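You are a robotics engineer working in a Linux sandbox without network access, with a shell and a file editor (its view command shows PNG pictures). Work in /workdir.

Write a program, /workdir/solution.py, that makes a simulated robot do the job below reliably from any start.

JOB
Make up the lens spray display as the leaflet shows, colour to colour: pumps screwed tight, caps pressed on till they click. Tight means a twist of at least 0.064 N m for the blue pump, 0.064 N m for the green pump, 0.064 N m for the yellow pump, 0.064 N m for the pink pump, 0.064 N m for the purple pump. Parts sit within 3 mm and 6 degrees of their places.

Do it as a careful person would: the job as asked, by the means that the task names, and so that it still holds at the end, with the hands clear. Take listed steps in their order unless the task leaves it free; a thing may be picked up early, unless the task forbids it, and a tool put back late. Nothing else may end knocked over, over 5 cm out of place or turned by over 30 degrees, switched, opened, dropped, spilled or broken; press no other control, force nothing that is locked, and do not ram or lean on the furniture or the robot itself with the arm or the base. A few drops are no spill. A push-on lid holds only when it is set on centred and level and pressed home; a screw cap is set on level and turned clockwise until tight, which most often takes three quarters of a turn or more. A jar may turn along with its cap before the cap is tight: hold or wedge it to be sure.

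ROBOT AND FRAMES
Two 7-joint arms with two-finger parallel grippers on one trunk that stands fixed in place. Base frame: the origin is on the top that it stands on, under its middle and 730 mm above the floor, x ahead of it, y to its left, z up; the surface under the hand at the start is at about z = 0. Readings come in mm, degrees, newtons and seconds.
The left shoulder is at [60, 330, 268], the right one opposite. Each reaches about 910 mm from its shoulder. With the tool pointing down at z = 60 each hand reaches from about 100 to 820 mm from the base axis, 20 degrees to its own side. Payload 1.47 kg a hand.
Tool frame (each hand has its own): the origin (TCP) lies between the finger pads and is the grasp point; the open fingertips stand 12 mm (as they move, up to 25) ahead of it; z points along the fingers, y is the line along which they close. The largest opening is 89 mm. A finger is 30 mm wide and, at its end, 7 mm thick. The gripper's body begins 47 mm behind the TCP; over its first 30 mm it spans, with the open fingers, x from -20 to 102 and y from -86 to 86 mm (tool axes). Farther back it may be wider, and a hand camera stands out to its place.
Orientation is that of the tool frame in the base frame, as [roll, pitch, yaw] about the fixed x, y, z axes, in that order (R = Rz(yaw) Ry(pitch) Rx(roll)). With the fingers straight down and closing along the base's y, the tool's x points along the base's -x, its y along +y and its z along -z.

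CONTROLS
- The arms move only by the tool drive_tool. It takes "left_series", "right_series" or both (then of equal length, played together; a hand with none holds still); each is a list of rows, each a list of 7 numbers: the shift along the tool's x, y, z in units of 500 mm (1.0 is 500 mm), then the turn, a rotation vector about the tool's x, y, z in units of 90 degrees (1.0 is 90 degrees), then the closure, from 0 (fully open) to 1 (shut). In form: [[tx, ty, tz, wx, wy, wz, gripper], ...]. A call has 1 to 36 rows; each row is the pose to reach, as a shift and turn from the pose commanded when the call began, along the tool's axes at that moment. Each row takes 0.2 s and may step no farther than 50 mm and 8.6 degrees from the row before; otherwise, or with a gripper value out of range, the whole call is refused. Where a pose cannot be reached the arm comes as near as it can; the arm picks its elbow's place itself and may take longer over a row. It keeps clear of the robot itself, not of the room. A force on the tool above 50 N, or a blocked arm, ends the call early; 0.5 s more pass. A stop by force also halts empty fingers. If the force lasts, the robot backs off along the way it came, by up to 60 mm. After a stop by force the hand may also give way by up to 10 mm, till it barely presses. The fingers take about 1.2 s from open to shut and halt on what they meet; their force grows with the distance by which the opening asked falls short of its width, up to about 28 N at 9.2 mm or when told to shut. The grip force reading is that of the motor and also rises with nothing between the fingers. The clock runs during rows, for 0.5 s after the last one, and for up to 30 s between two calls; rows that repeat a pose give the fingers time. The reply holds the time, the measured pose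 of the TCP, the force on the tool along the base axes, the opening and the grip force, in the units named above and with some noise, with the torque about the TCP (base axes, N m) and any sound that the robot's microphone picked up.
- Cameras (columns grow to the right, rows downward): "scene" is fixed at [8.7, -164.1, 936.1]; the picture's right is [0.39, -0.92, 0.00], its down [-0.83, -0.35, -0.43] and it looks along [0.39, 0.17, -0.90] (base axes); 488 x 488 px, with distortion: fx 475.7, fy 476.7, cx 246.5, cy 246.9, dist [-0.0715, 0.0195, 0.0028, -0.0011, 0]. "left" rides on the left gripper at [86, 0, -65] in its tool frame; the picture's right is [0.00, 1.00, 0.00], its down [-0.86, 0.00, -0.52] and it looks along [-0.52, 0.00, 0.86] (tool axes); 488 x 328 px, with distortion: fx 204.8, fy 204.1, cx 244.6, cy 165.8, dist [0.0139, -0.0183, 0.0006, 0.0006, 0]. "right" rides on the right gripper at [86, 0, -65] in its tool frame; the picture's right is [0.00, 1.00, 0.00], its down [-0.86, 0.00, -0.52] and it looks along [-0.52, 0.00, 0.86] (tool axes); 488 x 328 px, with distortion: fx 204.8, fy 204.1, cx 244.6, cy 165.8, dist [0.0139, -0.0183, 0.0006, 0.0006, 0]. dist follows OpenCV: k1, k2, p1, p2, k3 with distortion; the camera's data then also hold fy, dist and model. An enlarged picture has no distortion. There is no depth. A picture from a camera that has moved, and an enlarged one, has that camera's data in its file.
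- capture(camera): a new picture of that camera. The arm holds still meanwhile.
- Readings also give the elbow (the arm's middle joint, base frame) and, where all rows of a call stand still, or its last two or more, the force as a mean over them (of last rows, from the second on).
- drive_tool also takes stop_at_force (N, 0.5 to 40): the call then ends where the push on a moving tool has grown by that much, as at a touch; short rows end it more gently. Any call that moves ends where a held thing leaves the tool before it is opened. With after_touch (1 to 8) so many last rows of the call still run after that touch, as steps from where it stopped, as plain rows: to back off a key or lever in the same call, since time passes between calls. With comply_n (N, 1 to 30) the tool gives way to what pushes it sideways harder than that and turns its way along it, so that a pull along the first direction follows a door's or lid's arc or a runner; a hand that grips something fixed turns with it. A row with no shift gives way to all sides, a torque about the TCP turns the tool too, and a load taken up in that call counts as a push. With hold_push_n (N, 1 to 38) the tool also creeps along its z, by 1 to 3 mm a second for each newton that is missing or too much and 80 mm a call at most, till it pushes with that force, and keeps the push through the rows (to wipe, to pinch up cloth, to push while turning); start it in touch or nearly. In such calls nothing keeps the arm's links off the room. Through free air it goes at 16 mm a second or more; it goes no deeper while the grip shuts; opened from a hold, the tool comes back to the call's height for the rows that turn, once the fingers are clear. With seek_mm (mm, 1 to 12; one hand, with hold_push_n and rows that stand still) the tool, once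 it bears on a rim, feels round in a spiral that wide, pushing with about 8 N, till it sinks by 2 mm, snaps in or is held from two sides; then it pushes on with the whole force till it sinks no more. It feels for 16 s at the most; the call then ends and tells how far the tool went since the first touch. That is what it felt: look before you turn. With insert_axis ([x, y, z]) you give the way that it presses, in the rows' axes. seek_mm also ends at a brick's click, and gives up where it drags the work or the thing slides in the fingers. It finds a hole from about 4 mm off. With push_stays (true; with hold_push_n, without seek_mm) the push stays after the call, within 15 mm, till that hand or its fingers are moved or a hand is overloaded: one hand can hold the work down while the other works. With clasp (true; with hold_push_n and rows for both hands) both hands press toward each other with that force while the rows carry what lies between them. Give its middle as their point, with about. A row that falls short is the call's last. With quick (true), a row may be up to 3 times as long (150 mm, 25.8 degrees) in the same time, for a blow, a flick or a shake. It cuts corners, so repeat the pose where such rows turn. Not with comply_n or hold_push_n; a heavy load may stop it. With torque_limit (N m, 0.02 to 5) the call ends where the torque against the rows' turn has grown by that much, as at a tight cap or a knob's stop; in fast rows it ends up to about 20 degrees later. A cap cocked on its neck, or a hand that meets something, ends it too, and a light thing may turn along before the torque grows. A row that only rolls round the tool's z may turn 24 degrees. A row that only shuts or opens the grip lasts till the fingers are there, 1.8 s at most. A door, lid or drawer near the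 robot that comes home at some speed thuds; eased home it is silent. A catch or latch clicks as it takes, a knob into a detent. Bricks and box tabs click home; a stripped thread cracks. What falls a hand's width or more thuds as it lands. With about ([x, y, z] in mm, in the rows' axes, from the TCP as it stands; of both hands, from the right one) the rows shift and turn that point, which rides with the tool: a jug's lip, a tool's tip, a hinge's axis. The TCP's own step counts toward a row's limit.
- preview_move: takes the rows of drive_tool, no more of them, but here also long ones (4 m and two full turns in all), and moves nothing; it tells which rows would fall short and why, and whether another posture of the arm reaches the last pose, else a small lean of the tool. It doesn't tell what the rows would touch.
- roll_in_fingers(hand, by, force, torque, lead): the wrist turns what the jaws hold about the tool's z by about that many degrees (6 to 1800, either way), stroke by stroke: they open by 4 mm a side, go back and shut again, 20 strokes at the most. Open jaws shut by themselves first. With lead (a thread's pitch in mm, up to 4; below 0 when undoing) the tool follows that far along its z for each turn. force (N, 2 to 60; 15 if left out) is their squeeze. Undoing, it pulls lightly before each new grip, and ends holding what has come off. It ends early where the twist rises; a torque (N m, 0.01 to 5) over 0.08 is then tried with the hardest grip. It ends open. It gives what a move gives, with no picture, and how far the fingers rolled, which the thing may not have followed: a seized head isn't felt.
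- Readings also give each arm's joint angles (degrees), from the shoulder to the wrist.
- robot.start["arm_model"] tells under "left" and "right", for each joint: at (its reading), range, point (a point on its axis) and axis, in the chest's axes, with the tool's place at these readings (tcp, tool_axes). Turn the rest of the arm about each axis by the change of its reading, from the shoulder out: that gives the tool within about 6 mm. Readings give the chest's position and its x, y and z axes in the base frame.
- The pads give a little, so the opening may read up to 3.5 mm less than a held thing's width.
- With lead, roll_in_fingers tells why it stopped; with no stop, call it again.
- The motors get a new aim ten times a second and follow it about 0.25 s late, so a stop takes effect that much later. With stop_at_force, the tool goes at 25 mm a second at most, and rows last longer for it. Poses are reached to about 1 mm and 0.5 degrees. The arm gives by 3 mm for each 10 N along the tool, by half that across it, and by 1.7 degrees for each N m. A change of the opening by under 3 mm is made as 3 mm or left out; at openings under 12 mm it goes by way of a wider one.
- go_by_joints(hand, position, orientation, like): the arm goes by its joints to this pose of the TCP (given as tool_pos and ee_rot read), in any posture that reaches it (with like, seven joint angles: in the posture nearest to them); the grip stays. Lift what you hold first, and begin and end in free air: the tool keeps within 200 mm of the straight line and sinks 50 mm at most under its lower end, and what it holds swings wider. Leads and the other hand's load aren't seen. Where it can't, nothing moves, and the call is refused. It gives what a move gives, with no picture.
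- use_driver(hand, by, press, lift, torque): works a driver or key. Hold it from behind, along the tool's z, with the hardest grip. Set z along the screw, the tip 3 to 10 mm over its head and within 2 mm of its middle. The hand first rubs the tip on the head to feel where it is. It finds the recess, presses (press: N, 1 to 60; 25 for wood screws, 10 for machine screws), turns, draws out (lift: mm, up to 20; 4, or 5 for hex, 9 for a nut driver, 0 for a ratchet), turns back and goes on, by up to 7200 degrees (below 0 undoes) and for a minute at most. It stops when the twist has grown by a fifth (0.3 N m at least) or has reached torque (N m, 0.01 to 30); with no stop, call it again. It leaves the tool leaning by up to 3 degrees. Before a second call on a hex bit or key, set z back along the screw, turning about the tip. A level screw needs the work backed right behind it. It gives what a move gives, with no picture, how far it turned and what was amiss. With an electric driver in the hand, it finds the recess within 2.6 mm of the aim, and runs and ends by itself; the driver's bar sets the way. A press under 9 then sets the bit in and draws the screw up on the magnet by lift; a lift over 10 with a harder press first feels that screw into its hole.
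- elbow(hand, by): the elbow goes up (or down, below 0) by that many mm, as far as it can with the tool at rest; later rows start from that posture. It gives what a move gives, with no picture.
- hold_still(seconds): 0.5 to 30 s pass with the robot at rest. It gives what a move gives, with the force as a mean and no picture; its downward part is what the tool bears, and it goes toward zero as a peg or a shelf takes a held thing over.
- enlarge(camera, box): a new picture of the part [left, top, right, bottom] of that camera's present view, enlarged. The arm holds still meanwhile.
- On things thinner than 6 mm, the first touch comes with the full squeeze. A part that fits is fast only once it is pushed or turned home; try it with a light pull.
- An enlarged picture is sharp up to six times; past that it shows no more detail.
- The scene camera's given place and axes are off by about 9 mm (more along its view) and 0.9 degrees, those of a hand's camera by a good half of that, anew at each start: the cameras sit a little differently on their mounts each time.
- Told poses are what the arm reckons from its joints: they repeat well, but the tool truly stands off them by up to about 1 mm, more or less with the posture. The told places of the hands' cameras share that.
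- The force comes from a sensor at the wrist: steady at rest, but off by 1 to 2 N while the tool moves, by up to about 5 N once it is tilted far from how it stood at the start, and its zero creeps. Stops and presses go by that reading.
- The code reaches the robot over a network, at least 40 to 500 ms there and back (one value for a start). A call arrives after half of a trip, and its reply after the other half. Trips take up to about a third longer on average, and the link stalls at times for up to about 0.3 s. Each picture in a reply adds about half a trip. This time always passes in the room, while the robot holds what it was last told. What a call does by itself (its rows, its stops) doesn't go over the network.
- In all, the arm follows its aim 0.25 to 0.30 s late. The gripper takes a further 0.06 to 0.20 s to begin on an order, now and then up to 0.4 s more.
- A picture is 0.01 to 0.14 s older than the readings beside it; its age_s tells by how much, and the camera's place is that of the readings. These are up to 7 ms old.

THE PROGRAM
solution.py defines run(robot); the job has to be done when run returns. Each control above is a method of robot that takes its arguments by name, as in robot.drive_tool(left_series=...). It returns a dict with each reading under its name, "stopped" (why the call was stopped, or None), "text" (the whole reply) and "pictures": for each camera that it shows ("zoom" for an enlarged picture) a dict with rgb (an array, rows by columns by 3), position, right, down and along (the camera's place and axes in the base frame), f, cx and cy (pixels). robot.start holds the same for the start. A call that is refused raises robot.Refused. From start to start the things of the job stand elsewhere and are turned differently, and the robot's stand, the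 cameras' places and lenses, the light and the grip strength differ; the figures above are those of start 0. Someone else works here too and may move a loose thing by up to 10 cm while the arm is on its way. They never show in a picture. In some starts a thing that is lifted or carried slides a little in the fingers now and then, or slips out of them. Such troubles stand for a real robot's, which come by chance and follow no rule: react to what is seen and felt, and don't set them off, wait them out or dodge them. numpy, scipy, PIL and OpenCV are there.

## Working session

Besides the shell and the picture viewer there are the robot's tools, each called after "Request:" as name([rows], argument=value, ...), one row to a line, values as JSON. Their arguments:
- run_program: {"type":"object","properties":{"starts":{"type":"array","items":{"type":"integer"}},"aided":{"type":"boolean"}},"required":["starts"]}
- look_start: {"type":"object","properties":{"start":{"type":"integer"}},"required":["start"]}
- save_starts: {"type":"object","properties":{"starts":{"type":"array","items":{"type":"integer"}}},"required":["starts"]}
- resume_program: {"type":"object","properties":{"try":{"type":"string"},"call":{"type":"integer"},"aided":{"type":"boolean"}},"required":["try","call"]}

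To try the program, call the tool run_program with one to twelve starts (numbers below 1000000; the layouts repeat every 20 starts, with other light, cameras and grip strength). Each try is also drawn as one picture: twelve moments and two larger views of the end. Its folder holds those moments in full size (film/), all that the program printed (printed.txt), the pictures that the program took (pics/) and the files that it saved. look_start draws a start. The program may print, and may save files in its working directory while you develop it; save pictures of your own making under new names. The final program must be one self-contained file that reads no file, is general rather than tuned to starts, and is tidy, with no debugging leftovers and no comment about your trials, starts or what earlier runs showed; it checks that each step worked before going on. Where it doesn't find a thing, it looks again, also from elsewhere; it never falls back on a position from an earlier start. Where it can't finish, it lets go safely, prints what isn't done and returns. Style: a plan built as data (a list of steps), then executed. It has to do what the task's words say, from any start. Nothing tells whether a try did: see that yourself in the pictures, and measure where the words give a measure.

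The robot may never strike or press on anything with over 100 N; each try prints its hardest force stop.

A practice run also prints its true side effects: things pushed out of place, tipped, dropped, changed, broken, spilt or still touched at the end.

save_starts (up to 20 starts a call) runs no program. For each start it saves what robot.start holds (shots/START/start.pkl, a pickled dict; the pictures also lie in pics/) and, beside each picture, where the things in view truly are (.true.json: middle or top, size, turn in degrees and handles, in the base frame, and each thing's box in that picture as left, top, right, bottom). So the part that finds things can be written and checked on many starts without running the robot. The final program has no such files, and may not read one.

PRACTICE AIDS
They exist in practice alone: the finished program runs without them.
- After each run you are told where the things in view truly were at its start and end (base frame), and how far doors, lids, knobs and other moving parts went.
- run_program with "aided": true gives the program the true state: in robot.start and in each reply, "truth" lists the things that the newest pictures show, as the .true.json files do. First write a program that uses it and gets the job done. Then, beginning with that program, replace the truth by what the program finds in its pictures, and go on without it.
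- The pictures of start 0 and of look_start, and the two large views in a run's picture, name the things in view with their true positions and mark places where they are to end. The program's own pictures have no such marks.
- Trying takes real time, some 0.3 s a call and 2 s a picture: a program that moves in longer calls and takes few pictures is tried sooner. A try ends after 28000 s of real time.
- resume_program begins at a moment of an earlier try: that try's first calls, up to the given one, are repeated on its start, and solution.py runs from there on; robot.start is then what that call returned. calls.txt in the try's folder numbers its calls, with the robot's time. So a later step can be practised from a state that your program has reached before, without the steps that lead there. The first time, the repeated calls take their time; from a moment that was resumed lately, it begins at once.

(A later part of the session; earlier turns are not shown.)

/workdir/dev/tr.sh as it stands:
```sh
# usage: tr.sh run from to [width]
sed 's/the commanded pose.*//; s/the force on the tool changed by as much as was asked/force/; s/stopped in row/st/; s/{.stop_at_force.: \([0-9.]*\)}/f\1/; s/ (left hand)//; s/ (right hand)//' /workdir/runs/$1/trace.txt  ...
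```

```bash
cd /workdir && bash dev/tr.sh 030_start56 470 660 190
```

```text
 470  823.8   refind green cap 0.95 2 [-0.9  0.3 -0.  -0.  -0.  -0. ]  err [ 0.3  0.2 -0. ] tilt 0/0
 471  829.0     l drive f5 [253.6  59.1  33.8] w 44.30 F [0.5 0.5 0.6] M [-0.09, 0.1, 0.0] []
 472  831.1   gripped 20.40 [-0.4  0.  -0.5 -0.  -0.  -0. ]
 475  834.0   refind block 0.67 1 [-1.1 -0.4  0.   0.  -0.   0.1]  err [-0.3  0.9 -0.3] tilt 0/0
 475  834.0   sight [-0.   0.   0.2  0.1 -0.  -0. ]
 476  838.5     l drive f4 [318.1  51.2 150.2] w 20.40 F [0.5 0.6 0. ] M [-0.11, 0.08, 0.01] []
 478  838.5   refind block 0.71 2 [ 0.4  0.4 -0.  -0.   0.   0. ]  err [ 0.1  0.5 -0.3] tilt 0/0
 478  838.5   sight [-0.1  0.  -0.2 -0.   0.1  0. ]
 479  842.7     l drive f3 [318.6  49.9 125.3] w 20.40 F [0.4 0.5 1.2] M [-0.1, 0.11, 0.01] ["st 14: force; 
 480  844.8     l drive f10 [318.7  49.7 124.3] w 20.40 F [-0.1  1.1  1.5] M [-0.1, 0.16, 0.01] ['heard: snap', "st 8: force; 
 484  847.4   refind block 0.71 2 [-0.1 -0.2 -0.   0.  -0.  -0. ]  err [-0.1  0.5 -0.3] tilt 0/0
 484  847.4   sight [ 0.   0.1 -0.1  0.1 -0.1 -0. ]
 484  847.4   offset green cap 0.65 0.88 [320.0, 53.0, 102.0] 0
 484  847.4 STEP press cap (yellow cap) 1
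 484  847.4 TAKE yellow cap right lean 0 0 at [ 199.  -107.2   -0. ]
 489  860.9   refind yellow cap 0.92 2 [-0.1 -0.6 -0.   0.  -0.  -0. ]  err [-0.2 -0.8 -0. ] tilt 0/0
 490  866.1     r drive f5 [ 199.2 -107.7   30.9] w 44.10 F [-0.2 -0.6 -0.1] M [0.09, -0.04, -0.01] []
 491  867.5   gripped 19.90 [-0.3 -0.   0.1  0.   0.   0. ]
 494  874.1   refind block 0.72 1 [-0.1 -0.5  0.  -0.  -0.   0. ]  err [-0.5  0.7 -0.3] tilt 0/0
 494  874.1   sight [ 0.1  0.1  0.3 -0.  -0.2  0. ]
 495  878.6     r drive f4 [317.2   2.2 148.5] w 19.90 F [ 0.1  0.  -0.5] M [-0.01, 0.02, -0.02] []
 497  878.6   refind block 0.65 2 [ 0.2 -0.7  0.  -0.  -0.  -0. ]  err [-1.2  0.5 -0.3] tilt 0/0
 497  878.6   sight [ 0.  -0.2  0.  -0.3 -0.  -0. ]
 498  882.8     r drive f3 [318.9   2.8 122.7] w 19.90 F [ 0.1 -0.8  0.4] M [0.1, 0.0, -0.02] ["st 13: force; 
 499  885.1     r drive f10 [318.9   2.8 121.5] w 19.90 F [-0.4 -1.1  1. ] M [0.05, -0.04, -0.02] ['heard: snap', "st 9: force; 
 503  887.8   refind block 0.64 2 [ 0.1  0.1  0.  -0.   0.   0. ]  err [-1.2  0.3 -0.3] tilt 0/0
 503  887.8   sight [ 0.   0.   0.2 -0.   0.  -0. ]
 503  887.8   offset yellow cap 0.63 -0.13 [318.0, 3.0, 102.0] 0
 503  887.8 STEP press cap (pink cap) 1
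 503  887.8 TAKE pink cap left lean 20 20 at [209.  263.9  -0. ]
 509  900.4   refind pink cap 0.91 2 [ 0.4  0.4  0.  -0.  -0.   0. ]  err [ 0.5  0.1 -0. ] tilt 0/0
 510  905.5     l drive f5 [210.4 258.1  35.4] w 43.70 F [-0.4  1.   0.6] M [-0.19, -0.06, 0.0] []
 511  906.9   gripped 19.90 [ 0.6 -0.  -0.6  0.   0.  -0. ]
 514  914.8   refind block 0.57 1 [-0.2  0.2  0.   0.  -0.  -0.1]  err [-0.9  0.6 -0.3] tilt 0/0
 514  914.8   sight [ 0.2  0.3  0.4  0.4 -0.2  0. ]
 515  919.2     l drive f4 [312.7 -51.7 153.1] w 19.90 F [0.5 0.9 0. ] M [-0.15, 0.08, 0.0] []
 517  919.2   refind block 0.67 2 [ 0.4  0.4 -0.   0.  -0.   0.1]  err [-0.5  0.1 -0.3] tilt 0/0
 517  919.2   sight [ 0.1  0.1 -0.2  0.1 -0.1 -0. ]
 518  923.6     l drive f3 [313.4 -52.5 127. ] w 19.90 F [0.7 1.  0.8] M [-0.11, 0.1, 0.01] ["st 14: force; 
 519  925.9     l drive f10 [313.7 -52.6 125.9] w 19.90 F [-0.1  1.9  1. ] M [-0.08, 0.0, -0.04] ['heard: snap', "st 9: force; 
 523  928.7   refind block 0.62 2 [ 0.4 -0.2  0.   0.  -0.  -0.1]  err [-0.7 -0.3 -0.3] tilt 0/0
 523  928.7   sight [-0.   0.1  0.7  0.1 -0.   0. ]
 523  928.7   offset pink cap 0.41 0.92 [318.0, -48.0, 102.0] 0
 523  928.7 STEP press cap (purple cap) 1
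 523  928.7 TAKE purple cap left lean 10 10 at [107.2 127.5  -0. ]
 527  933.9   refind purple cap 0.89 2 [-0.8  1.  -0.  -0.  -0.  -0. ]  
 528  939.4     l drive f5 [105.  126.2  32.8] w 44.10 F [0.1 0.9 0.5] M [-0.16, 0.03, 0.0] []
 529  940.8   gripped 19.50 [ 0.2 -0.   0.4  0.   0.  -0. ]
 532  944.6   refind block 0.59 1 [-0.2  0.2  0.  -0.   0.  -0. ]  err [-0.5 -0.1 -0.3] tilt 0/0
 532  944.6   sight [-0.  -0.1  0.4 -0.2  0.  -0. ]
 533  948.9     l drive f4 [ 316.1 -101.1  150.1] w 19.50 F [0.  0.6 0.7] M [-0.12, -0.01, 0.01] []
 535  948.9   refind block 0.74 2 [ 0.1  0.2  0.  -0.   0.   0.1]  err [-0.4 -0.2 -0.3] tilt 0/0
 535  948.9   sight [-0.  -0.   0.1  0.   0.   0. ]
 536  953.0     l drive f3 [ 317.6 -101.2  123.3] w 19.50 F [-0.2  1.1  1.9] M [-0.14, 0.0, 0.01] ["st 14: force; 
 537  955.1     l drive f10 [ 317.5 -101.2  122.3] w 19.50 F [-0.2  1.8  2.1] M [-0.01, 0.04, 0.0] ['heard: snap', "st 8: force; 
 541  958.0   refind block 0.70 2 [-0.3 -0.5 -0.  -0.   0.   0.2]  err [-0.9  0.1 -0.3] tilt 0/0
 541  958.0   sight [-0.  -0.2 -0.  -0.3  0.1 -0. ]
 541  958.0   offset purple cap 0.55 0.24 None None
 541  958.0 STEP put holder back 1
 541  958.0 slide [-40.5   1.3]
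 541  958.0 TAKE holder left lean 0 0 at [495.4  19.4  -0. ]
 545  965.2   refind holder 0.87 2 [-0.1  0.   0.  -0.   0.  -0. ]  
 546  970.4     l drive f5 [495.5  19.9  55.1] w 68.00 F [0.3 0.3 1.2] M [-0.06, 0.04, 0.01] []
 547  972.5   gripped 44.10 [-0.6  0.   0.3  0.   0.   0. ]
 549  975.7     l drive f7 [454.3  21.1  59.9] w 44.10 F [ 0.   0.3 -3.4] M [-0.06, 0.0, 0.01] []
 553  979.4   refind holder 0.88 1 [ 0.3  0.5 -0.  -0.   0.   0.6]  
 553  979.4 STEP slot card (card) 1
 553  979.4 TAKE card right lean 2 0 at [ 398.5 -232.     3. ]
 558  987.4   refind card 0.34 2 [-74.8  -0.8  -0.   -1.7  -0.1  -2.9]  err [ 73.5 -12.8   0. ] tilt 0/2
 558  987.4 !! slot card (card) : the card is not where it was
 558  987.4 recover
 558  987.4 STEP slot card (card) 2
 558  987.4 TAKE card right lean 0 0 at [ 472.5 -242.8    3. ]
 562  990.6   refind card 0.33 2 [93.1  0.2 -0.  -0.4 -0.   3.1]  err [-17.7   5.6  -0. ] tilt 0/2
 562  990.6 !! slot card (card) : the card is not where it was
 562  990.6 recover
 562  990.6 STEP slot card (card) 3
 562  990.6 TAKE card right lean 0 0 at [ 381.4 -223.9    3. ]
 566  993.6   refind card 0.39 2 [-46.1   6.3   0.1   2.2   0.   -0.1]  err [27.3 -4.6 -0. ] tilt 2/2
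 566  993.6 !! slot card (card) : the card is not where it was
 566  993.6 recover
 566  993.6 STEP slot card (card) 4
 566  993.6 TAKE card right lean 2 0 at [ 425.9 -237.2    3. ]
 570  996.8   refind card 0.86 2 [25.  -8.   0.2 -2.7 -0.  -0. ]  err [ 3.3  3.3 -0. ] tilt 1/2
 570  996.8 !! slot card (card) : the card is not where it was
 570  996.8 recover
 570  996.8 STEP slot card (card) 5
 570  996.8 TAKE card right lean 1 0 at [ 402.5 -225.5    3. ]
 574  999.5   refind card 0.13 2 [ 0.  0.  0. -0.  0. -0.] LOST err [ 3.3  3.3 -0. ] tilt 1/2
 574  999.5 !! slot card (card) : the card is not where it was
 574  999.5 recover
 574  999.5 search ['card']
 584 1018.0   watch card 0.62 6 [ 2.9  1.7  0.  -0.  -0.   0.5]  err [ 0.2  2.1 -0. ] tilt 1/2
 584 1018.0 STEP slot card (card) 6
 584 1018.0 TAKE card right lean 1 0 at [ 399.4 -226.7    3. ]
 589 1023.6   refind card 0.35 2 [-44.6   6.4   0.1   2.8  -0.   -0.4]  err [44.  -6.9 -0. ] tilt 2/2
 589 1023.6 !! slot card (card) : the card is not where it was
 589 1023.6 recover
 589 1023.6 STEP slot card (card) 7
 589 1023.6 TAKE card right lean 2 0 at [ 442.6 -239.5    3. ]
 593 1026.9   refind card 0.28 2 [-0. -0.  0.  0. -0. -0.] LOST err [44.  -6.9 -0. ] tilt 2/2
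 593 1026.9 !! slot card (card) : the card is not where it was
 593 1026.9 recover
 593 1026.9 search ['card']
 602 1038.8   watch card 0.19 6 [-0. -0.  0.  0. -0. -0.] LOST err [44.  -6.9 -0. ] tilt 2/2
 606 1045.3   watch card 0.21 9 [-0. -0.  0.  0. -0. -0.] LOST err [44.  -6.9 -0. ] tilt 2/2
 611 1054.1   watch card 0.45 9 [45.5 -0.8  0.  -0.3  0.  -0.1]  err [-0.9  0.4 -0. ] tilt 2/2
 611 1054.1 STEP slot card (card) 8
 611 1054.1 TAKE card right lean 2 0 at [ 397.7 -231.8    3. ]
 615 1061.2   refind card 0.34 2 [-0.6  0.2 -0.   0.  -0.  -0.1]  err [-0.3  0.1 -0. ] tilt 2/2
 616 1066.8     r drive f5 [ 398.9 -227.8  147.2] w 26.50 F [ 0.2 -0.7 -0.4] M [0.1, 0.03, -0.01] []
 617 1068.2   gripped 2.70 [-0.1  0.   0.2  0.   0.   0. ]
 620 1071.9   refind block 0.48 1 [0.6 0.1 0.  0.  0.  0. ]  err [-0.6 -0.  -0.3] tilt 0/0
 620 1071.9   sight [-0.2  0.   0.7  0.1  0.1 -0.1]
 621 1076.3     r drive f4 [357.2   0.5 181.3] w 2.70 F [-0.6 -0.5 -0.6] M [0.07, -0.07, -0.01] []
 625 1076.3   sight [ 0.  -0.1  0.1  0.3  0.   0.1]
 626 1081.1     r drive f3 [357.    1.6 152.5] w 2.70 F [ 0.  -1.   0.8] M [0.12, 0.08, 0.01] ["st 14: force; 
 628 1083.7 STEP inspect 1
 632 1088.1   refind block 0.75 2 [-0.4  0.1  0.   0.  -0.   0.3]  err [-0.1  0.5 -0.3] tilt 0/0
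 632 1088.1   sight [ 0.   0.1  0.2  0.2 -0.  -0. ]
 632 1088.1   offset card 0.00 -3.00 None None
 632 1088.1 !! inspect : the card does not sit in its place
 632 1088.1 recover
 632 1088.1 search ['card']
 641 1107.8   watch card 0.33 6 [ 0. -0.  0. -0. -0.  0.] LOST err [ 4.8  0.1 -0.3] tilt 0/4
 645 1115.7   watch card 0.29 9 [ 0. -0.  0. -0. -0.  0.] LOST err [ 4.8  0.1 -0.3] tilt 0/4
 649 1122.6   watch card 0.11 9 [ 0. -0.  0. -0. -0.  0.] LOST err [ 4.8  0.1 -0.3] tilt 0/4
 653 1129.9   watch card 0.52 9 [-13.5   1.6  -4.6  -0.1  -5.7 179.9]  err [ 1.6 13.7 -5.1] tilt 4/4
 653 1129.9 STEP inspect 2
 657 1133.8   refind block 0.74 2 [-0.1  0.   0.   0.   0.  -0.3]  err [-0.1  0.6 -0.3] tilt 0/0
 657 1133.8   sight [-0.1  0.2  0.2  0.3  0.1  0. ]
 657 1133.8   offset blue cap 0.65 -0.84 [321.0, 102.0, 102.0] 0
 657 1133.8   offset green cap 0.64 -0.44 [320.0, 53.0, 102.0] 0
 657 1133.8   offset yellow cap 0.61 -0.89 [318.0, 3.0, 102.0] 0
 657 1133.8   offset pink cap 0.64 -0.01 [318.0, -48.0, 102.0] 0
 657 1133.8   offset purple cap 0.67 -0.54 None None
 657 1133.8 STEP withdraw 1
```

```bash
cd /workdir && bash dev/tr.sh 030_start62 450 548 190
```

```text
 453  967.4   refind holder 0.91 2 [0.1 1.6 0.  0.  0.  0.2]  
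 454  973.4     r drive f5 [464.5 -89.4  55.1] w 68.30 F [ 0.7 -1.4  0.9] M [0.22, 0.1, -0.01] []
 455  975.8   gripped 44.00 [-0.5  0.   0.3  0.   0.   0. ]
 457  980.2     r drive f7 [455.9 -26.3  59. ] w 44.00 F [ 1.1 -1.2 -4.2] M [0.21, 0.14, -0.01] []
 461  984.4   refind holder 0.84 1 [ 0.4 -0.3  0.  -0.   0.  -0.1]  
 461  984.4 STEP slot card (card) 1
 461  984.4 TAKE card right lean 2 0 at [ 330.6 -254.6    3. ]
 465  993.0   refind card 0.81 2 [-4.6  5.5  0.1  1.8  0.  -0.1]  err [-4.   3.7 -0. ] tilt 0/2
 466  999.8     r drive f5 [ 325.4 -249.4  147.1] w 27.50 F [ 0.9 -1.1  0.9] M [0.17, 0.12, -0.01] []
 467 1001.4   gripped 2.70 [0.6 0.  0.4 0.  0.  0. ]
 471 1007.3   refind block 0.51 1 [-0.7 -0.1  0.   0.  -0.  -0.3]  err [ 0.2  1.1 -0.2] tilt 0/0
 471 1007.3   sight [-0.2  0.4  1.4  0.3  0.  -0. ]
 472 1012.3     r drive f4 [356.5 -29.  181.4] w 2.70 F [ 1.1 -1.6  0.2] M [0.26, 0.16, -0.01] []
 474 1012.3   refind block 0.57 2 [-0.1 -0.1  0.   0.   0.   0. ]  err [ 0.1  1.2 -0.2] tilt 0/0
 474 1012.3   sight [-0.2  0.6  1.5  0.5  0.1  0. ]
 475 1016.2     r drive f3 [354.9 -28.3 171.8] w 2.70 F [ 0.5 -1.1  1.4] M [0.12, 0.12, -0.01] ["st 7: force; 
 477 1018.7     r drive f4 [356.1 -28.3 181.6] w 2.70 F [ 0.5 -1.5  0.8] M [0.23, 0.06, -0.01] []
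 479 1018.7   refind block 0.57 2 [ 0.1 -0.3  0.   0.  -0.  -0.1]  err [-0.2  1.1 -0.2] tilt 0/0
 479 1018.7   sight [-0.3  0.8  2.1  0.6  0.1  0. ]
 480 1022.5     r drive f3 [356.1 -27.9 171.5] w 2.70 F [ 0.7 -1.   1.4] M [0.11, 0.17, 0.0] ["st 7: force; 
 482 1025.0     r drive f4 [356.2 -28.5 181.8] w 2.70 F [ 0.4 -1.4  0.2] M [0.23, 0.06, 0.0] []
 484 1025.0   refind block 0.56 2 [-0.   0.4  0.   0.   0.   0.1]  err [ 0.2  1.1 -0.2] tilt 0/0
 484 1025.0   sight [-0.3  0.7  1.7  0.5  0.1 -0. ]
 485 1028.9     r drive f3 [355.  -28.2 171.6] w 2.70 F [ 1.  -1.1  1.6] M [0.1, 0.15, -0.01] ["st 7: force; 
 487 1031.4     r drive f4 [356.1 -28.  181.8] w 2.70 F [ 0.8 -1.3  0.6] M [0.21, 0.11, -0.01] []
 489 1031.4   refind block 0.57 2 [ 0.1 -0.   0.   0.  -0.  -0. ]  err [ 0.2  1.  -0.2] tilt 0/0
 489 1031.4   sight [-0.2  0.7  2.   0.6  0.1 -0. ]
 490 1035.3     r drive f3 [355.7 -30.3 172.4] w 2.70 F [ 0.8 -1.5  1.1] M [0.19, 0.2, 0.02] ["st 7: force; 
 492 1037.8     r drive f4 [356.9 -28.2 181.7] w 2.70 F [ 0.9 -1.2  1.2] M [0.19, 0.13, -0.01] []
 494 1037.8   refind block 0.56 2 [-0.1 -0.1  0.   0.  -0.   0. ]  err [ 0.1  1.2 -0.2] tilt 0/0
 494 1037.8   sight [-0.2  0.6  1.4  0.5  0.1 -0. ]
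 495 1041.8     r drive f3 [355.2 -25.8 171.1] w 2.70 F [ 0.6 -1.3  1.6] M [0.1, 0.08, -0.01] ["st 8: force; 
 497 1044.4     r drive f4 [356.7 -28.8 181.6] w 2.70 F [ 0.5 -1.3  0.8] M [0.21, 0.07, 0.0] []
 499 1044.4   refind block 0.57 2 [ 0.4  0.3  0.   0.  -0.   0. ]  err [ 0.4  0.8 -0.2] tilt 0/0
 499 1044.4   sight [-0.2  0.6  1.5  0.5  0.   0. ]
 500 1048.2     r drive f3 [357.3 -28.2 173.6] w 2.70 F [ 0.3 -1.7  2.1] M [0.26, 0.08, 0.01] ["st 6: force; 
 502 1050.6     r drive f4 [355.8 -28.8 181.4] w 2.70 F [ 0.5 -1.4  0.8] M [0.23, 0.06, -0.01] []
 504 1050.6   refind block 0.54 2 [-0.2 -0.2  0.   0.  -0.   0. ]  err [ 0.1  1.  -0.2] tilt 0/0
 504 1050.6   sight [-0.3  0.6  1.4  0.5  0.1 -0. ]
 505 1054.3     r drive f3 [353.5 -28.9 173.2] w 2.70 F [ 0.7 -1.1  0.7] M [0.23, 0.08, -0.01] ["st 6: force; 
 506 1055.5 !! slot card (card) : the card does not go into its place
 506 1055.5 recover
 507 1057.2 STEP slot card (card) 2
 509 1058.4   refind block 0.49 1 [-0.6 -0.4  0.   0.  -0.  -0.3]  err [-0.3  1.5 -0.2] tilt 0/0
 509 1058.4   sight [-0.1  0.2  0.9  0.2 -0.  -0. ]
 510 1063.3     r drive f4 [356.3 -28.3 181.9] w 2.70 F [ 0.4 -1.3  0.3] M [0.22, 0.05, 0.0] []
 512 1063.3   refind block 0.59 2 [0.3 0.3 0.  0.  0.  0.3]  err [ 0.   1.3 -0.2] tilt 0/0
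 512 1063.3   sight [-0.3  0.6  1.4  0.5  0.1 -0. ]
 513 1067.0     r drive f3 [355.2 -28.  173.3] w 2.70 F [ 0.2 -1.5  1.2] M [0.23, 0.04, 0.0] ["st 6: force; 
 515 1069.5     r drive f4 [356.3 -28.5 181.5] w 2.70 F [ 0.7 -0.7  0.4] M [0.12, 0.11, -0.01] []
 517 1069.5   refind block 0.58 2 [-0.1  0.1  0.   0.  -0.  -0. ]  err [ 0.1  1.4 -0.2] tilt 0/0
 517 1069.5   sight [-0.2  0.6  1.6  0.5  0.   0. ]
 518 1073.4     r drive f3 [355.9 -27.8 171.9] w 2.70 F [ 0.2 -0.6  1.3] M [0.18, 0.16, -0.01] ["st 7: force; 
 520 1075.9     r drive f4 [356.2 -28.1 181.6] w 2.70 F [ 0.5 -1.7  0.7] M [0.27, 0.07, -0.01] []
 522 1075.9   refind block 0.58 2 [ 0.1 -0.3  0.   0.  -0.  -0.1]  err [-0.1  1.2 -0.2] tilt 0/0
 522 1075.9   sight [-0.2  0.6  1.4  0.5  0.   0. ]
 523 1079.6     r drive f3 [354.1 -28.7 173.4] w 2.70 F [ 0.5 -1.8  1.6] M [0.3, 0.14, 0.02] ["st 7: force; 
 525 1082.3     r drive f4 [355.2 -29.4 181.5] w 2.70 F [ 0.8 -1.2  0.5] M [0.2, 0.11, -0.01] []
 527 1082.3   refind block 0.57 2 [-0.  -0.   0.   0.   0.   0.2]  err [-0.2  1.2 -0.2] tilt 0/0
 527 1082.3   sight [-0.3  0.7  1.8  0.6  0.1 -0. ]
 528 1086.3     r drive f3 [355.  -29.4 171.3] w 2.70 F [ 0.7 -1.   1.2] M [0.12, 0.12, -0.02] ["st 7: force; 
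 530 1088.8     r drive f4 [356.4 -28.2 181.5] w 2.70 F [ 0.7 -1.2  0.1] M [0.21, 0.09, -0.01] []
 532 1088.8   refind block 0.58 2 [ 0.4  0.3  0.   0.  -0.  -0.1]  err [ 0.1  0.9 -0.2] tilt 0/0
 532 1088.8   sight [-0.2  0.6  1.3  0.6  0.1 -0. ]
 533 1092.7     r drive f3 [355.2 -26.4 171.4] w 2.70 F [ 0.4 -1.   1.7] M [0.04, 0.12, -0.02] ["st 8: force; 
 535 1095.2     r drive f4 [356.2 -27.8 181.9] w 2.70 F [ 0.6 -1.4  0.7] M [0.23, 0.08, 0.0] []
 537 1095.2   refind block 0.57 2 [-0.8 -0.1  0.   0.   0.  -0. ]  err [ 0.   1.7 -0.2] tilt 0/0
 537 1095.2   sight [-0.3  0.6  1.9  0.5  0.1 -0.1]
 538 1099.0     r drive f3 [357.1 -28.6 172.6] w 2.70 F [ 0.5 -1.3  1.4] M [0.2, 0.1, 0.0] ["st 7: force; 
 540 1101.5     r drive f4 [356.  -27.9 181.5] w 2.70 F [ 0.6 -1.5  0.6] M [0.24, 0.09, -0.01] []
 542 1101.5   refind block 0.57 2 [ 0.3  0.1  0.   0.   0.  -0.1]  err [ 0.1  1.4 -0.2] tilt 0/0
 542 1101.5   sight [-0.3  0.6  1.3  0.5  0.1  0. ]
 543 1105.2     r drive f3 [353.5 -28.6 173.3] w 2.70 F [ 0.9 -1.3  1.5] M [0.24, 0.14, -0.01] ["st 6: force; 
 544 1106.4 !! slot card (card) : the card does not go into its place
 544 1106.4 recover
 545 1108.0 STEP slot card (card) 3
 547 1109.2   refind block 0.55 1 [ 0.  -0.2  0.   0.  -0.  -0.1]  err [-0.   1.3 -0.2] tilt 0/0
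 547 1109.2   sight [-0.1  0.2  0.9  0.3  0.  -0. ]
 548 1114.2     r drive f4 [355.8 -28.7 181.9] w 2.70 F [ 0.9 -0.9  0.6] M [0.16, 0.12, -0.01] []
```

```bash
cd /workdir && cat src/d_models.py src/f_bench.py
```

```text
# ---------------------------------------------------------------- the things

# A part's z is its axis. Its origin is the middle of its foot; for a pump, of its collar's foot.
BOTTLE_HEIGHT = 77.0
SHOULDER = 66.0
COLLAR_HEIGHT = 16.0
COLLAR_RADIUS = 11.4
PUMP_HEIGHT = 34.0
TUBE_LENGTH = 48.5
BLOCK_HEIGHT = 28.0
HOLDER_HEIGHT = 56.0
CARD_HEIGHT = 160.0

# Places in the block's frame.
POCKETS = {colour: shift(50.0 * (k - 2), -12, 8) for k, colour in enumerate(COLOURS)}
SLOT = shift(0, 27, 8)

LEAFLET_SHEET = shift(z=5.5) @ turn(x=60)


def post(radius, low, high):
    return shift(), (-radius, -radius, low), (radius, radius, high), True


# What each kind of thing fills: the frame of each piece, and its low and high corners.
BULK = {
    "block": [(shift(), (-130, -40, 0), (130, 40, BLOCK_HEIGHT))],
    "holder": [(shift(), (-135, -22, 0), (135, 22, HOLDER_HEIGHT))],
    "stand": [(shift(), (-110, -20, 0), (110, 20, 20))],
    "card": [(shift(), (-100, -1.5, 0), (100, 1.5, CARD_HEIGHT))],
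    "leaflet": [(LEAFLET_SHEET, (-210, 0, -8), (210, 297, 0)), (shift(), (-210, 30, 0), (210, 193, 40)),
                (shift(), (-210, 90, 0), (210, 193, 150))],
    "bottle": [(shift(), (-14, -14, 0), (14, 14, SHOULDER)), post(7.8, SHOULDER, BOTTLE_HEIGHT)],
    "pump": [post(COLLAR_RADIUS, 0, COLLAR_HEIGHT), post(7.5, 0, PUMP_HEIGHT), post(1.5, -TUBE_LENGTH, 0)],
    "cap": [post(10, 0, 24)],
}


def rod(radius, low, high, tint, ends="both", spacing=4):
    return prism(circle(radius, count=28 if radius > 9 else 16 if radius > 3 else 8), low, high, tint, spacing, ends)


@lru_cache(maxsize=None)
def outline(kind, colour=None, filled=(), pale="white"):
    """The edges by which a thing is known in pictures. Filled names the pockets that hold their bottles;
    pale is the tint in which a pump's white parts show."""
    if kind == "block":
        parts = [prism(oblong(260, 80), 0, BLOCK_HEIGHT, "wood", 16),
                 mark(oblong(203, 4.4, *SLOT[:2, 3]), BLOCK_HEIGHT, "dark", 8)]
        for tint, pocket in POCKETS.items():
            parts += [outline("bottle", tint).moved(pocket).above(BLOCK_HEIGHT + 2) if tint in filled
                      else mark(oblong(29, 29, *pocket[:2, 3]), BLOCK_HEIGHT, "dark", 4),
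                      mark(oblong(29, 9, pocket[0, 3], -33.5), BLOCK_HEIGHT, tint, 6)]
    elif kind == "holder":
        parts = [mark(circle(3, 55 * k, count=8), HOLDER_HEIGHT, "dark") for k in range(-2, 3)]
        parts.append(prism(oblong(270, 44), 0, HOLDER_HEIGHT, "wood", 12))
    elif kind == "stand":
        parts = [prism(oblong(220, 40), 0, 20, "wood", 10)]
    elif kind == "card":
        face = joined([mark(oblong(200, 48, 0, 136), 1.5, "navy", 6), mark(oblong(200, 92, 0, 66), 1.5, "white", 12),
                       mark(circle(18, -21, 80), 1.5, "dark"), mark(circle(18, 21, 80), 1.5, "dark")]).moved(turn(x=90))
        parts = [face, face.moved(turn(z=180)), mark(oblong(200, 3), CARD_HEIGHT, "white", 8)]
    elif kind == "leaflet":
        parts = [mark(oblong(420, 297, 0, 148.5), 0, "white", 12).moved(LEAFLET_SHEET)]
    elif kind == "bottle":
        corners = np.vstack([apply(turn(z=90 * k), [(13.8, 12.2, 0), (12.2, 13.8, 0)])[:, :2] for k in range(4)])
        label = mark(oblong(19.6, 32.4), 14.05, "white", 4).moved(shift(z=41.8) @ turn(x=90))
        parts = [prism(corners, 0.8, 64.5, colour, 5), rod(7.8, 70, BOTTLE_HEIGHT, colour, "high"),
                 mark(circle(5.3), BOTTLE_HEIGHT, "dark")] + [label.moved(turn(z=90 * k)) for k in range(4)]
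    elif kind == "pump":
        parts = [rod(COLLAR_RADIUS, 0, COLLAR_HEIGHT, colour), rod(7.2, 16.5, 21, pale, "high"),
                 rod(6.6, 24, PUMP_HEIGHT - 0.3, pale), rod(1.5, -TUBE_LENGTH, -5, pale, "low", 8)]
    else:
        parts = [rod(10, 0, 24, colour)]
    return joined(parts)


CAP_MOUTH = mark(circle(8.3), 0, "dark").moved(turn(x=180))
CAP_FLIPPED = shift(z=24) @ turn(x=180)


def finger_edges(width):
    """Those edges of the two open fingers that stand out against the background."""
    tip, pad, (x, y, _) = fingertip(width), width / 2, np.eye(3)
    lines = [((15, pad + 6.3, tip - 1.4), (15, pad + 2.7, tip - 1.4), x, 0.5),
             ((15, pad + 7, tip - 11), (15, pad + 7, tip - 3), x, 1.5),
             ((10, pad, tip - 2), (-10, pad, tip - 2), -y, 3), ((-15, pad, tip - 6), (-15, pad, tip - 26), -y, 3)]
    mirror = np.array([1, -1, 1])
    lines += [(b * mirror, a * mirror, face * mirror, spacing) for a, b, face, spacing in lines]
    return joined([edge(np.array(a), np.array(b), face, -face, "dark", spacing) for a, b, face, spacing in lines])


@dataclass(eq=False)
class Thing:
    kind: str
    colour: str = None
    pose: np.ndarray = None
    base: object = None         # what it is fixed to, and so moves with
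    lost: bool = True           # whether it has to be looked for
    searches: int = 0           # how often it has been looked for in vain
    failed: tuple = ()          # the tool's poses at which taking it went wrong
    filled: tuple = ()          # of the block: the pockets that hold their bottles

    def __str__(self):
        return f"{self.colour or ''} {self.kind}".strip()

    @property
    def edges(self):
        return outline(self.kind, self.colour, self.filled)

    @property
    def corners(self):
        """The corners of its bulk, in its own frame."""
        return np.vstack([apply(frame, list(product(*zip(low, high)))) for frame, low, high, *_ in BULK[self.kind]])

    def solids(self, pose=None):
        pose = self.pose if pose is None else pose
        return [] if pose is None else [box(pose @ frame, *shape) for frame, *shape in BULK[self.kind]]

    def spheres(self):
        """Small spheres along the edges of its bulk, in its own frame."""
        points = []
        for corners in self.corners.reshape(-1, 8, 3):
            for a, b in ((a, a + step) for a in range(8) for step in (1, 2, 4) if not a & step):
                points += list(np.linspace(corners[a], corners[b], int(norm(corners[a] - corners[b]) / 14) + 2))
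        points = np.unique(np.round(points, 1), axis=0)
        return np.c_[points, np.zeros(len(points))]


# ---------------------------------------------------------------- the bench

HOVER = 100.0
SURE, LIKELY, UNLIKELY = 0.45, 0.33, 0.15

# The arms keep over these till the table has been looked at, and over the last on every way through the air.
UNSEEN = [box(shift(), (x, -600, 0), (900, 900, z)) for x, z in ((100, 170), (520, 215), (590, 275))]
LOOSE_THINGS = box(shift(), (100, -450, 0), (700, 450, 85))


def lookout(x, y, z, yaw, tilt):
    """The tool's pose that puts its camera at a place."""
    return shift(x, y, z) @ aim(yaw, tilt) @ shift(*-CAMERA_PLACE)


PARKING = {"left": lookout(330, 400, 400, -90, 10), "right": lookout(330, -400, 400, 90, 10)}
LOOKOUTS = {"left": [(480, 130, 420, -15, 22), (330, 60, 370, -70, 22), (190, 130, 370, 25, 22)],
            "right": [(190, -130, 370, -25, 22), (330, -90, 370, 70, 22), (480, -170, 420, 15, 22)]}


class Bench:
    """The two hands, and what is known of the things on the table."""

    def __init__(self, robot):
        self.link = Link(robot)
        self.hands = [Hand(self.link, name) for name in HANDS]
        self.block, self.holder, self.card = Thing("block"), Thing("holder"), Thing("card")
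        self.stand = Thing("stand", base=self.card, lost=False)
        self.parts = {(kind, colour): Thing(kind, colour) for kind in ("bottle", "pump", "cap") for colour in COLOURS}
        self.things = [self.block, self.holder, self.card, self.stand, *self.parts.values()]
        self.fixtures = MAST + PEDESTALS + UNSEEN
        self.surveyed = False
        self.holder_home = None     # where the holder stood before it was slid aside
        self.done = set()           # the parts that are fitted for good, and the other steps that are over
        self.tours = 0
        self.rng = np.random.default_rng(0)
        for hand in self.hands:
            space = Space(hand.arm, self.fixtures, NO_ARM, FULL_OPENING)
            hand.parking = space.postures([PARKING[hand.name]], hand.joints)[0]

    def solids(self, *without):
        """All that is in the way, but for the things named and those in the hands."""
        without += tuple(hand.load for hand in self.hands)
        return self.fixtures + [solid for thing in self.things if thing not in without for solid in thing.solids()]

    def move(self, thing, pose):
        """Notes a thing's new pose, and moves along what is fixed to it."""
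        for rider in self.riders(thing):
            rider.pose = pose @ inverse(thing.pose) @ rider.pose
        thing.pose, thing.lost, thing.searches = pose, False, 0

    def riders(self, thing):
        return [rider for rider in self.things if rider.base is thing]

    def put_on_block(self, part):
        part.base = self.block
        self.block.filled = tuple(rider.colour for rider in self.riders(self.block) if rider.kind == "bottle")

    def take_off_block(self, part):
        part.base, part.lost = None, True
        self.block.filled = tuple(rider.colour for rider in self.riders(self.block) if rider.kind == "bottle")
        self.done.discard(part)

    def other(self, hand):
        return self.hands[hand is self.hands[0]]

    # ---- ways through the air

    def space(self, hand, width, *without):
        """The room of a hand while the other is parked."""
        other = self.other(hand)
        return Space(hand.arm, self.solids(*without), other.spheres(other.parking), width)

    def go(self, hand, postures):
        """Takes the arm, with its load, to the first of the postures that it can get to."""
        other, load, upright = self.other(hand), None, None
        if hand.load:
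            load = hand.load.spheres()
            load[:, :3] = apply(inverse(hand.grasp), load[:, :3])
            if hand.load.kind in ("bottle", "card") and lean(hand.load_pose) < 15:
                upright = hand.grasp[2, :3]
        space = Space(hand.arm, self.solids() + [LOOSE_THINGS], other.spheres(other.joints), hand.width, load)
        for posture in postures[:3]:
            route = space.route(hand.joints, posture, self.rng, upright)
            if route is not None:
                for joints in route[1:]:
                    expect_free(hand.swing(joints))
                return
        raise Trouble(f"the {hand.name} arm finds no way there")

    def is_parked(self, hand):
        return abs(hand.joints - hand.parking).max() < 10

    def park(self, hand):
        if not self.is_parked(hand):
            self.go(hand, [hand.parking])

    def travel(self, hand, postures):
        self.park(self.other(hand))
        self.go(hand, postures)

    def nearer_first(self, *poses):
        """The hands, the one on the side of the poses first; the one at work is a little ahead."""
        y = np.mean([pose[1, 3] for pose in poses])
        return sorted(self.hands, key=lambda hand: 60 * self.is_parked(hand) - hand.arm.side * y)

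    # ---- looking

    def look(self, hand, *close_ups):
        """A picture from the hand, and an enlarged one round each set of points."""
        wide = self.view(hand, self.link.call("capture", camera=hand.name)["pictures"][hand.name])
        return [wide] + [self.enlarge(hand, wide.box_round(points)) for points in close_ups]

    def look_with_both(self, hand, points):
        return self.look(hand, points) + self.look(self.other(hand), points)

    def enlarge(self, hand, part):
        return self.view(hand, self.link.call("enlarge", camera=hand.name, box=part)["pictures"]["zoom"])

    def view(self, hand, picture):
        other = self.other(hand)
        return View(picture, hand, other.spheres(other.joints))

    def tour(self):
        """Takes each hand round its lookouts, placed a little otherwise each time, and gives the views from each."""
        spread = np.array([30, 30, 15, 15, 4]) * (self.tours > 0)
        self.tours += 1
        for hand in self.hands:
            if hand.load:
                continue
            if hand.width < FULL_OPENING - 3:
                hand.grip(FULL_OPENING)
            space = self.space(hand, FULL_OPENING)
            for place in (*LOOKOUTS[hand.name], None):
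                if place is None:
                    self.park(hand)
                else:
                    postures = space.postures([lookout(*place + spread * self.rng.uniform(-1, 1, 5))], hand.joints)
                    if not len(postures):
                        continue
                    (self.travel if self.surveyed else self.go)(hand, postures)
                yield self.look(hand) + [self.enlarge(hand, part) for part in ([0, 0, 298, 200], [190, 0, 488, 200])]

    def find(self, thing, views):
        """The best match for a thing anywhere in the views; it counts for less if they show little of it."""
        if thing.kind == "block":
            score, pose = find_block(views, thing, self.hiders(thing, *self.riders(thing)))
        elif thing.kind == "holder":
            score, pose = find_holder(views)
        elif thing.kind == "card":
            score, pose = find_card(views)
        else:
            others = [part for part in self.parts.values() if part.colour == thing.colour and not part.lost]
            score, pose = find_part(views, thing, self.hiders(thing), [part for part in others if part is not thing])
        if score:
            score *= min(1, 3 * max(view.sees(apply(pose, thing.edges.point)).mean() for view in views))
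        return score, pose

    def hiders(self, *without):
        """All that can stand in a line of sight, but for the things named."""
        held = [hand for hand in self.hands if hand.load and hand.load not in without]
        return self.solids(*without) + [solid for hand in held for solid in hand.load.solids(hand.load_pose)]

    def refind(self, thing, views, least=LIKELY, trust=LIKELY):
        """Fits a thing anew where it was. If it fits less than least there, looks for it all over the views.
        A new pose is taken only if it fits better than trust."""
        score, pose = match_in_place(views, thing, self.hiders(thing)) if thing.pose is not None else (0.0, None)
        if score < least:
            (score, pose), least = self.find(thing, views), max(least, trust)
        if score > trust:
            self.move(thing, pose)
        thing.lost = score < least
        return score

    def watch(self, views, *besides):
        """Follows the loose things that are near and in plain view, since someone may have moved them."""
        wide = views[0]
        for thing in self.things:
            if thing.base or thing.lost or thing in (*besides, self.stand, *(hand.load for hand in self.hands)):
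                continue
            corners = apply(thing.pose, thing.corners)
            near = norm(corners - wide.pose[:3, 3]).min() < 330
            if near and wide.sees(corners, self.hiders(thing, *self.riders(thing))).mean() > 0.8:
                self.refind(thing, views, UNLIKELY, SURE)

    def search(self, wanted):
        """Goes round the lookouts till the wanted things are found, and those that turn out to have moved too."""
        given_up = [thing for thing in self.things if thing.lost and thing not in wanted]
        for thing in wanted:
            thing.searches += 1
        views = []
        for more in self.tour():
            views = views[-6:] + more
            self.watch(more)
            lost = [thing for thing in self.things if thing.lost and thing not in given_up]
            for thing in lost:
                least = SURE if thing.searches < 2 else LIKELY
                if len(views) > 3:
                    self.refind(thing, views, least, least)
            if not any(thing.lost for thing in lost):
                break


def expect_free(reply):
    if reply["stopped"]:
        raise Trouble(reply["stopped"])
```

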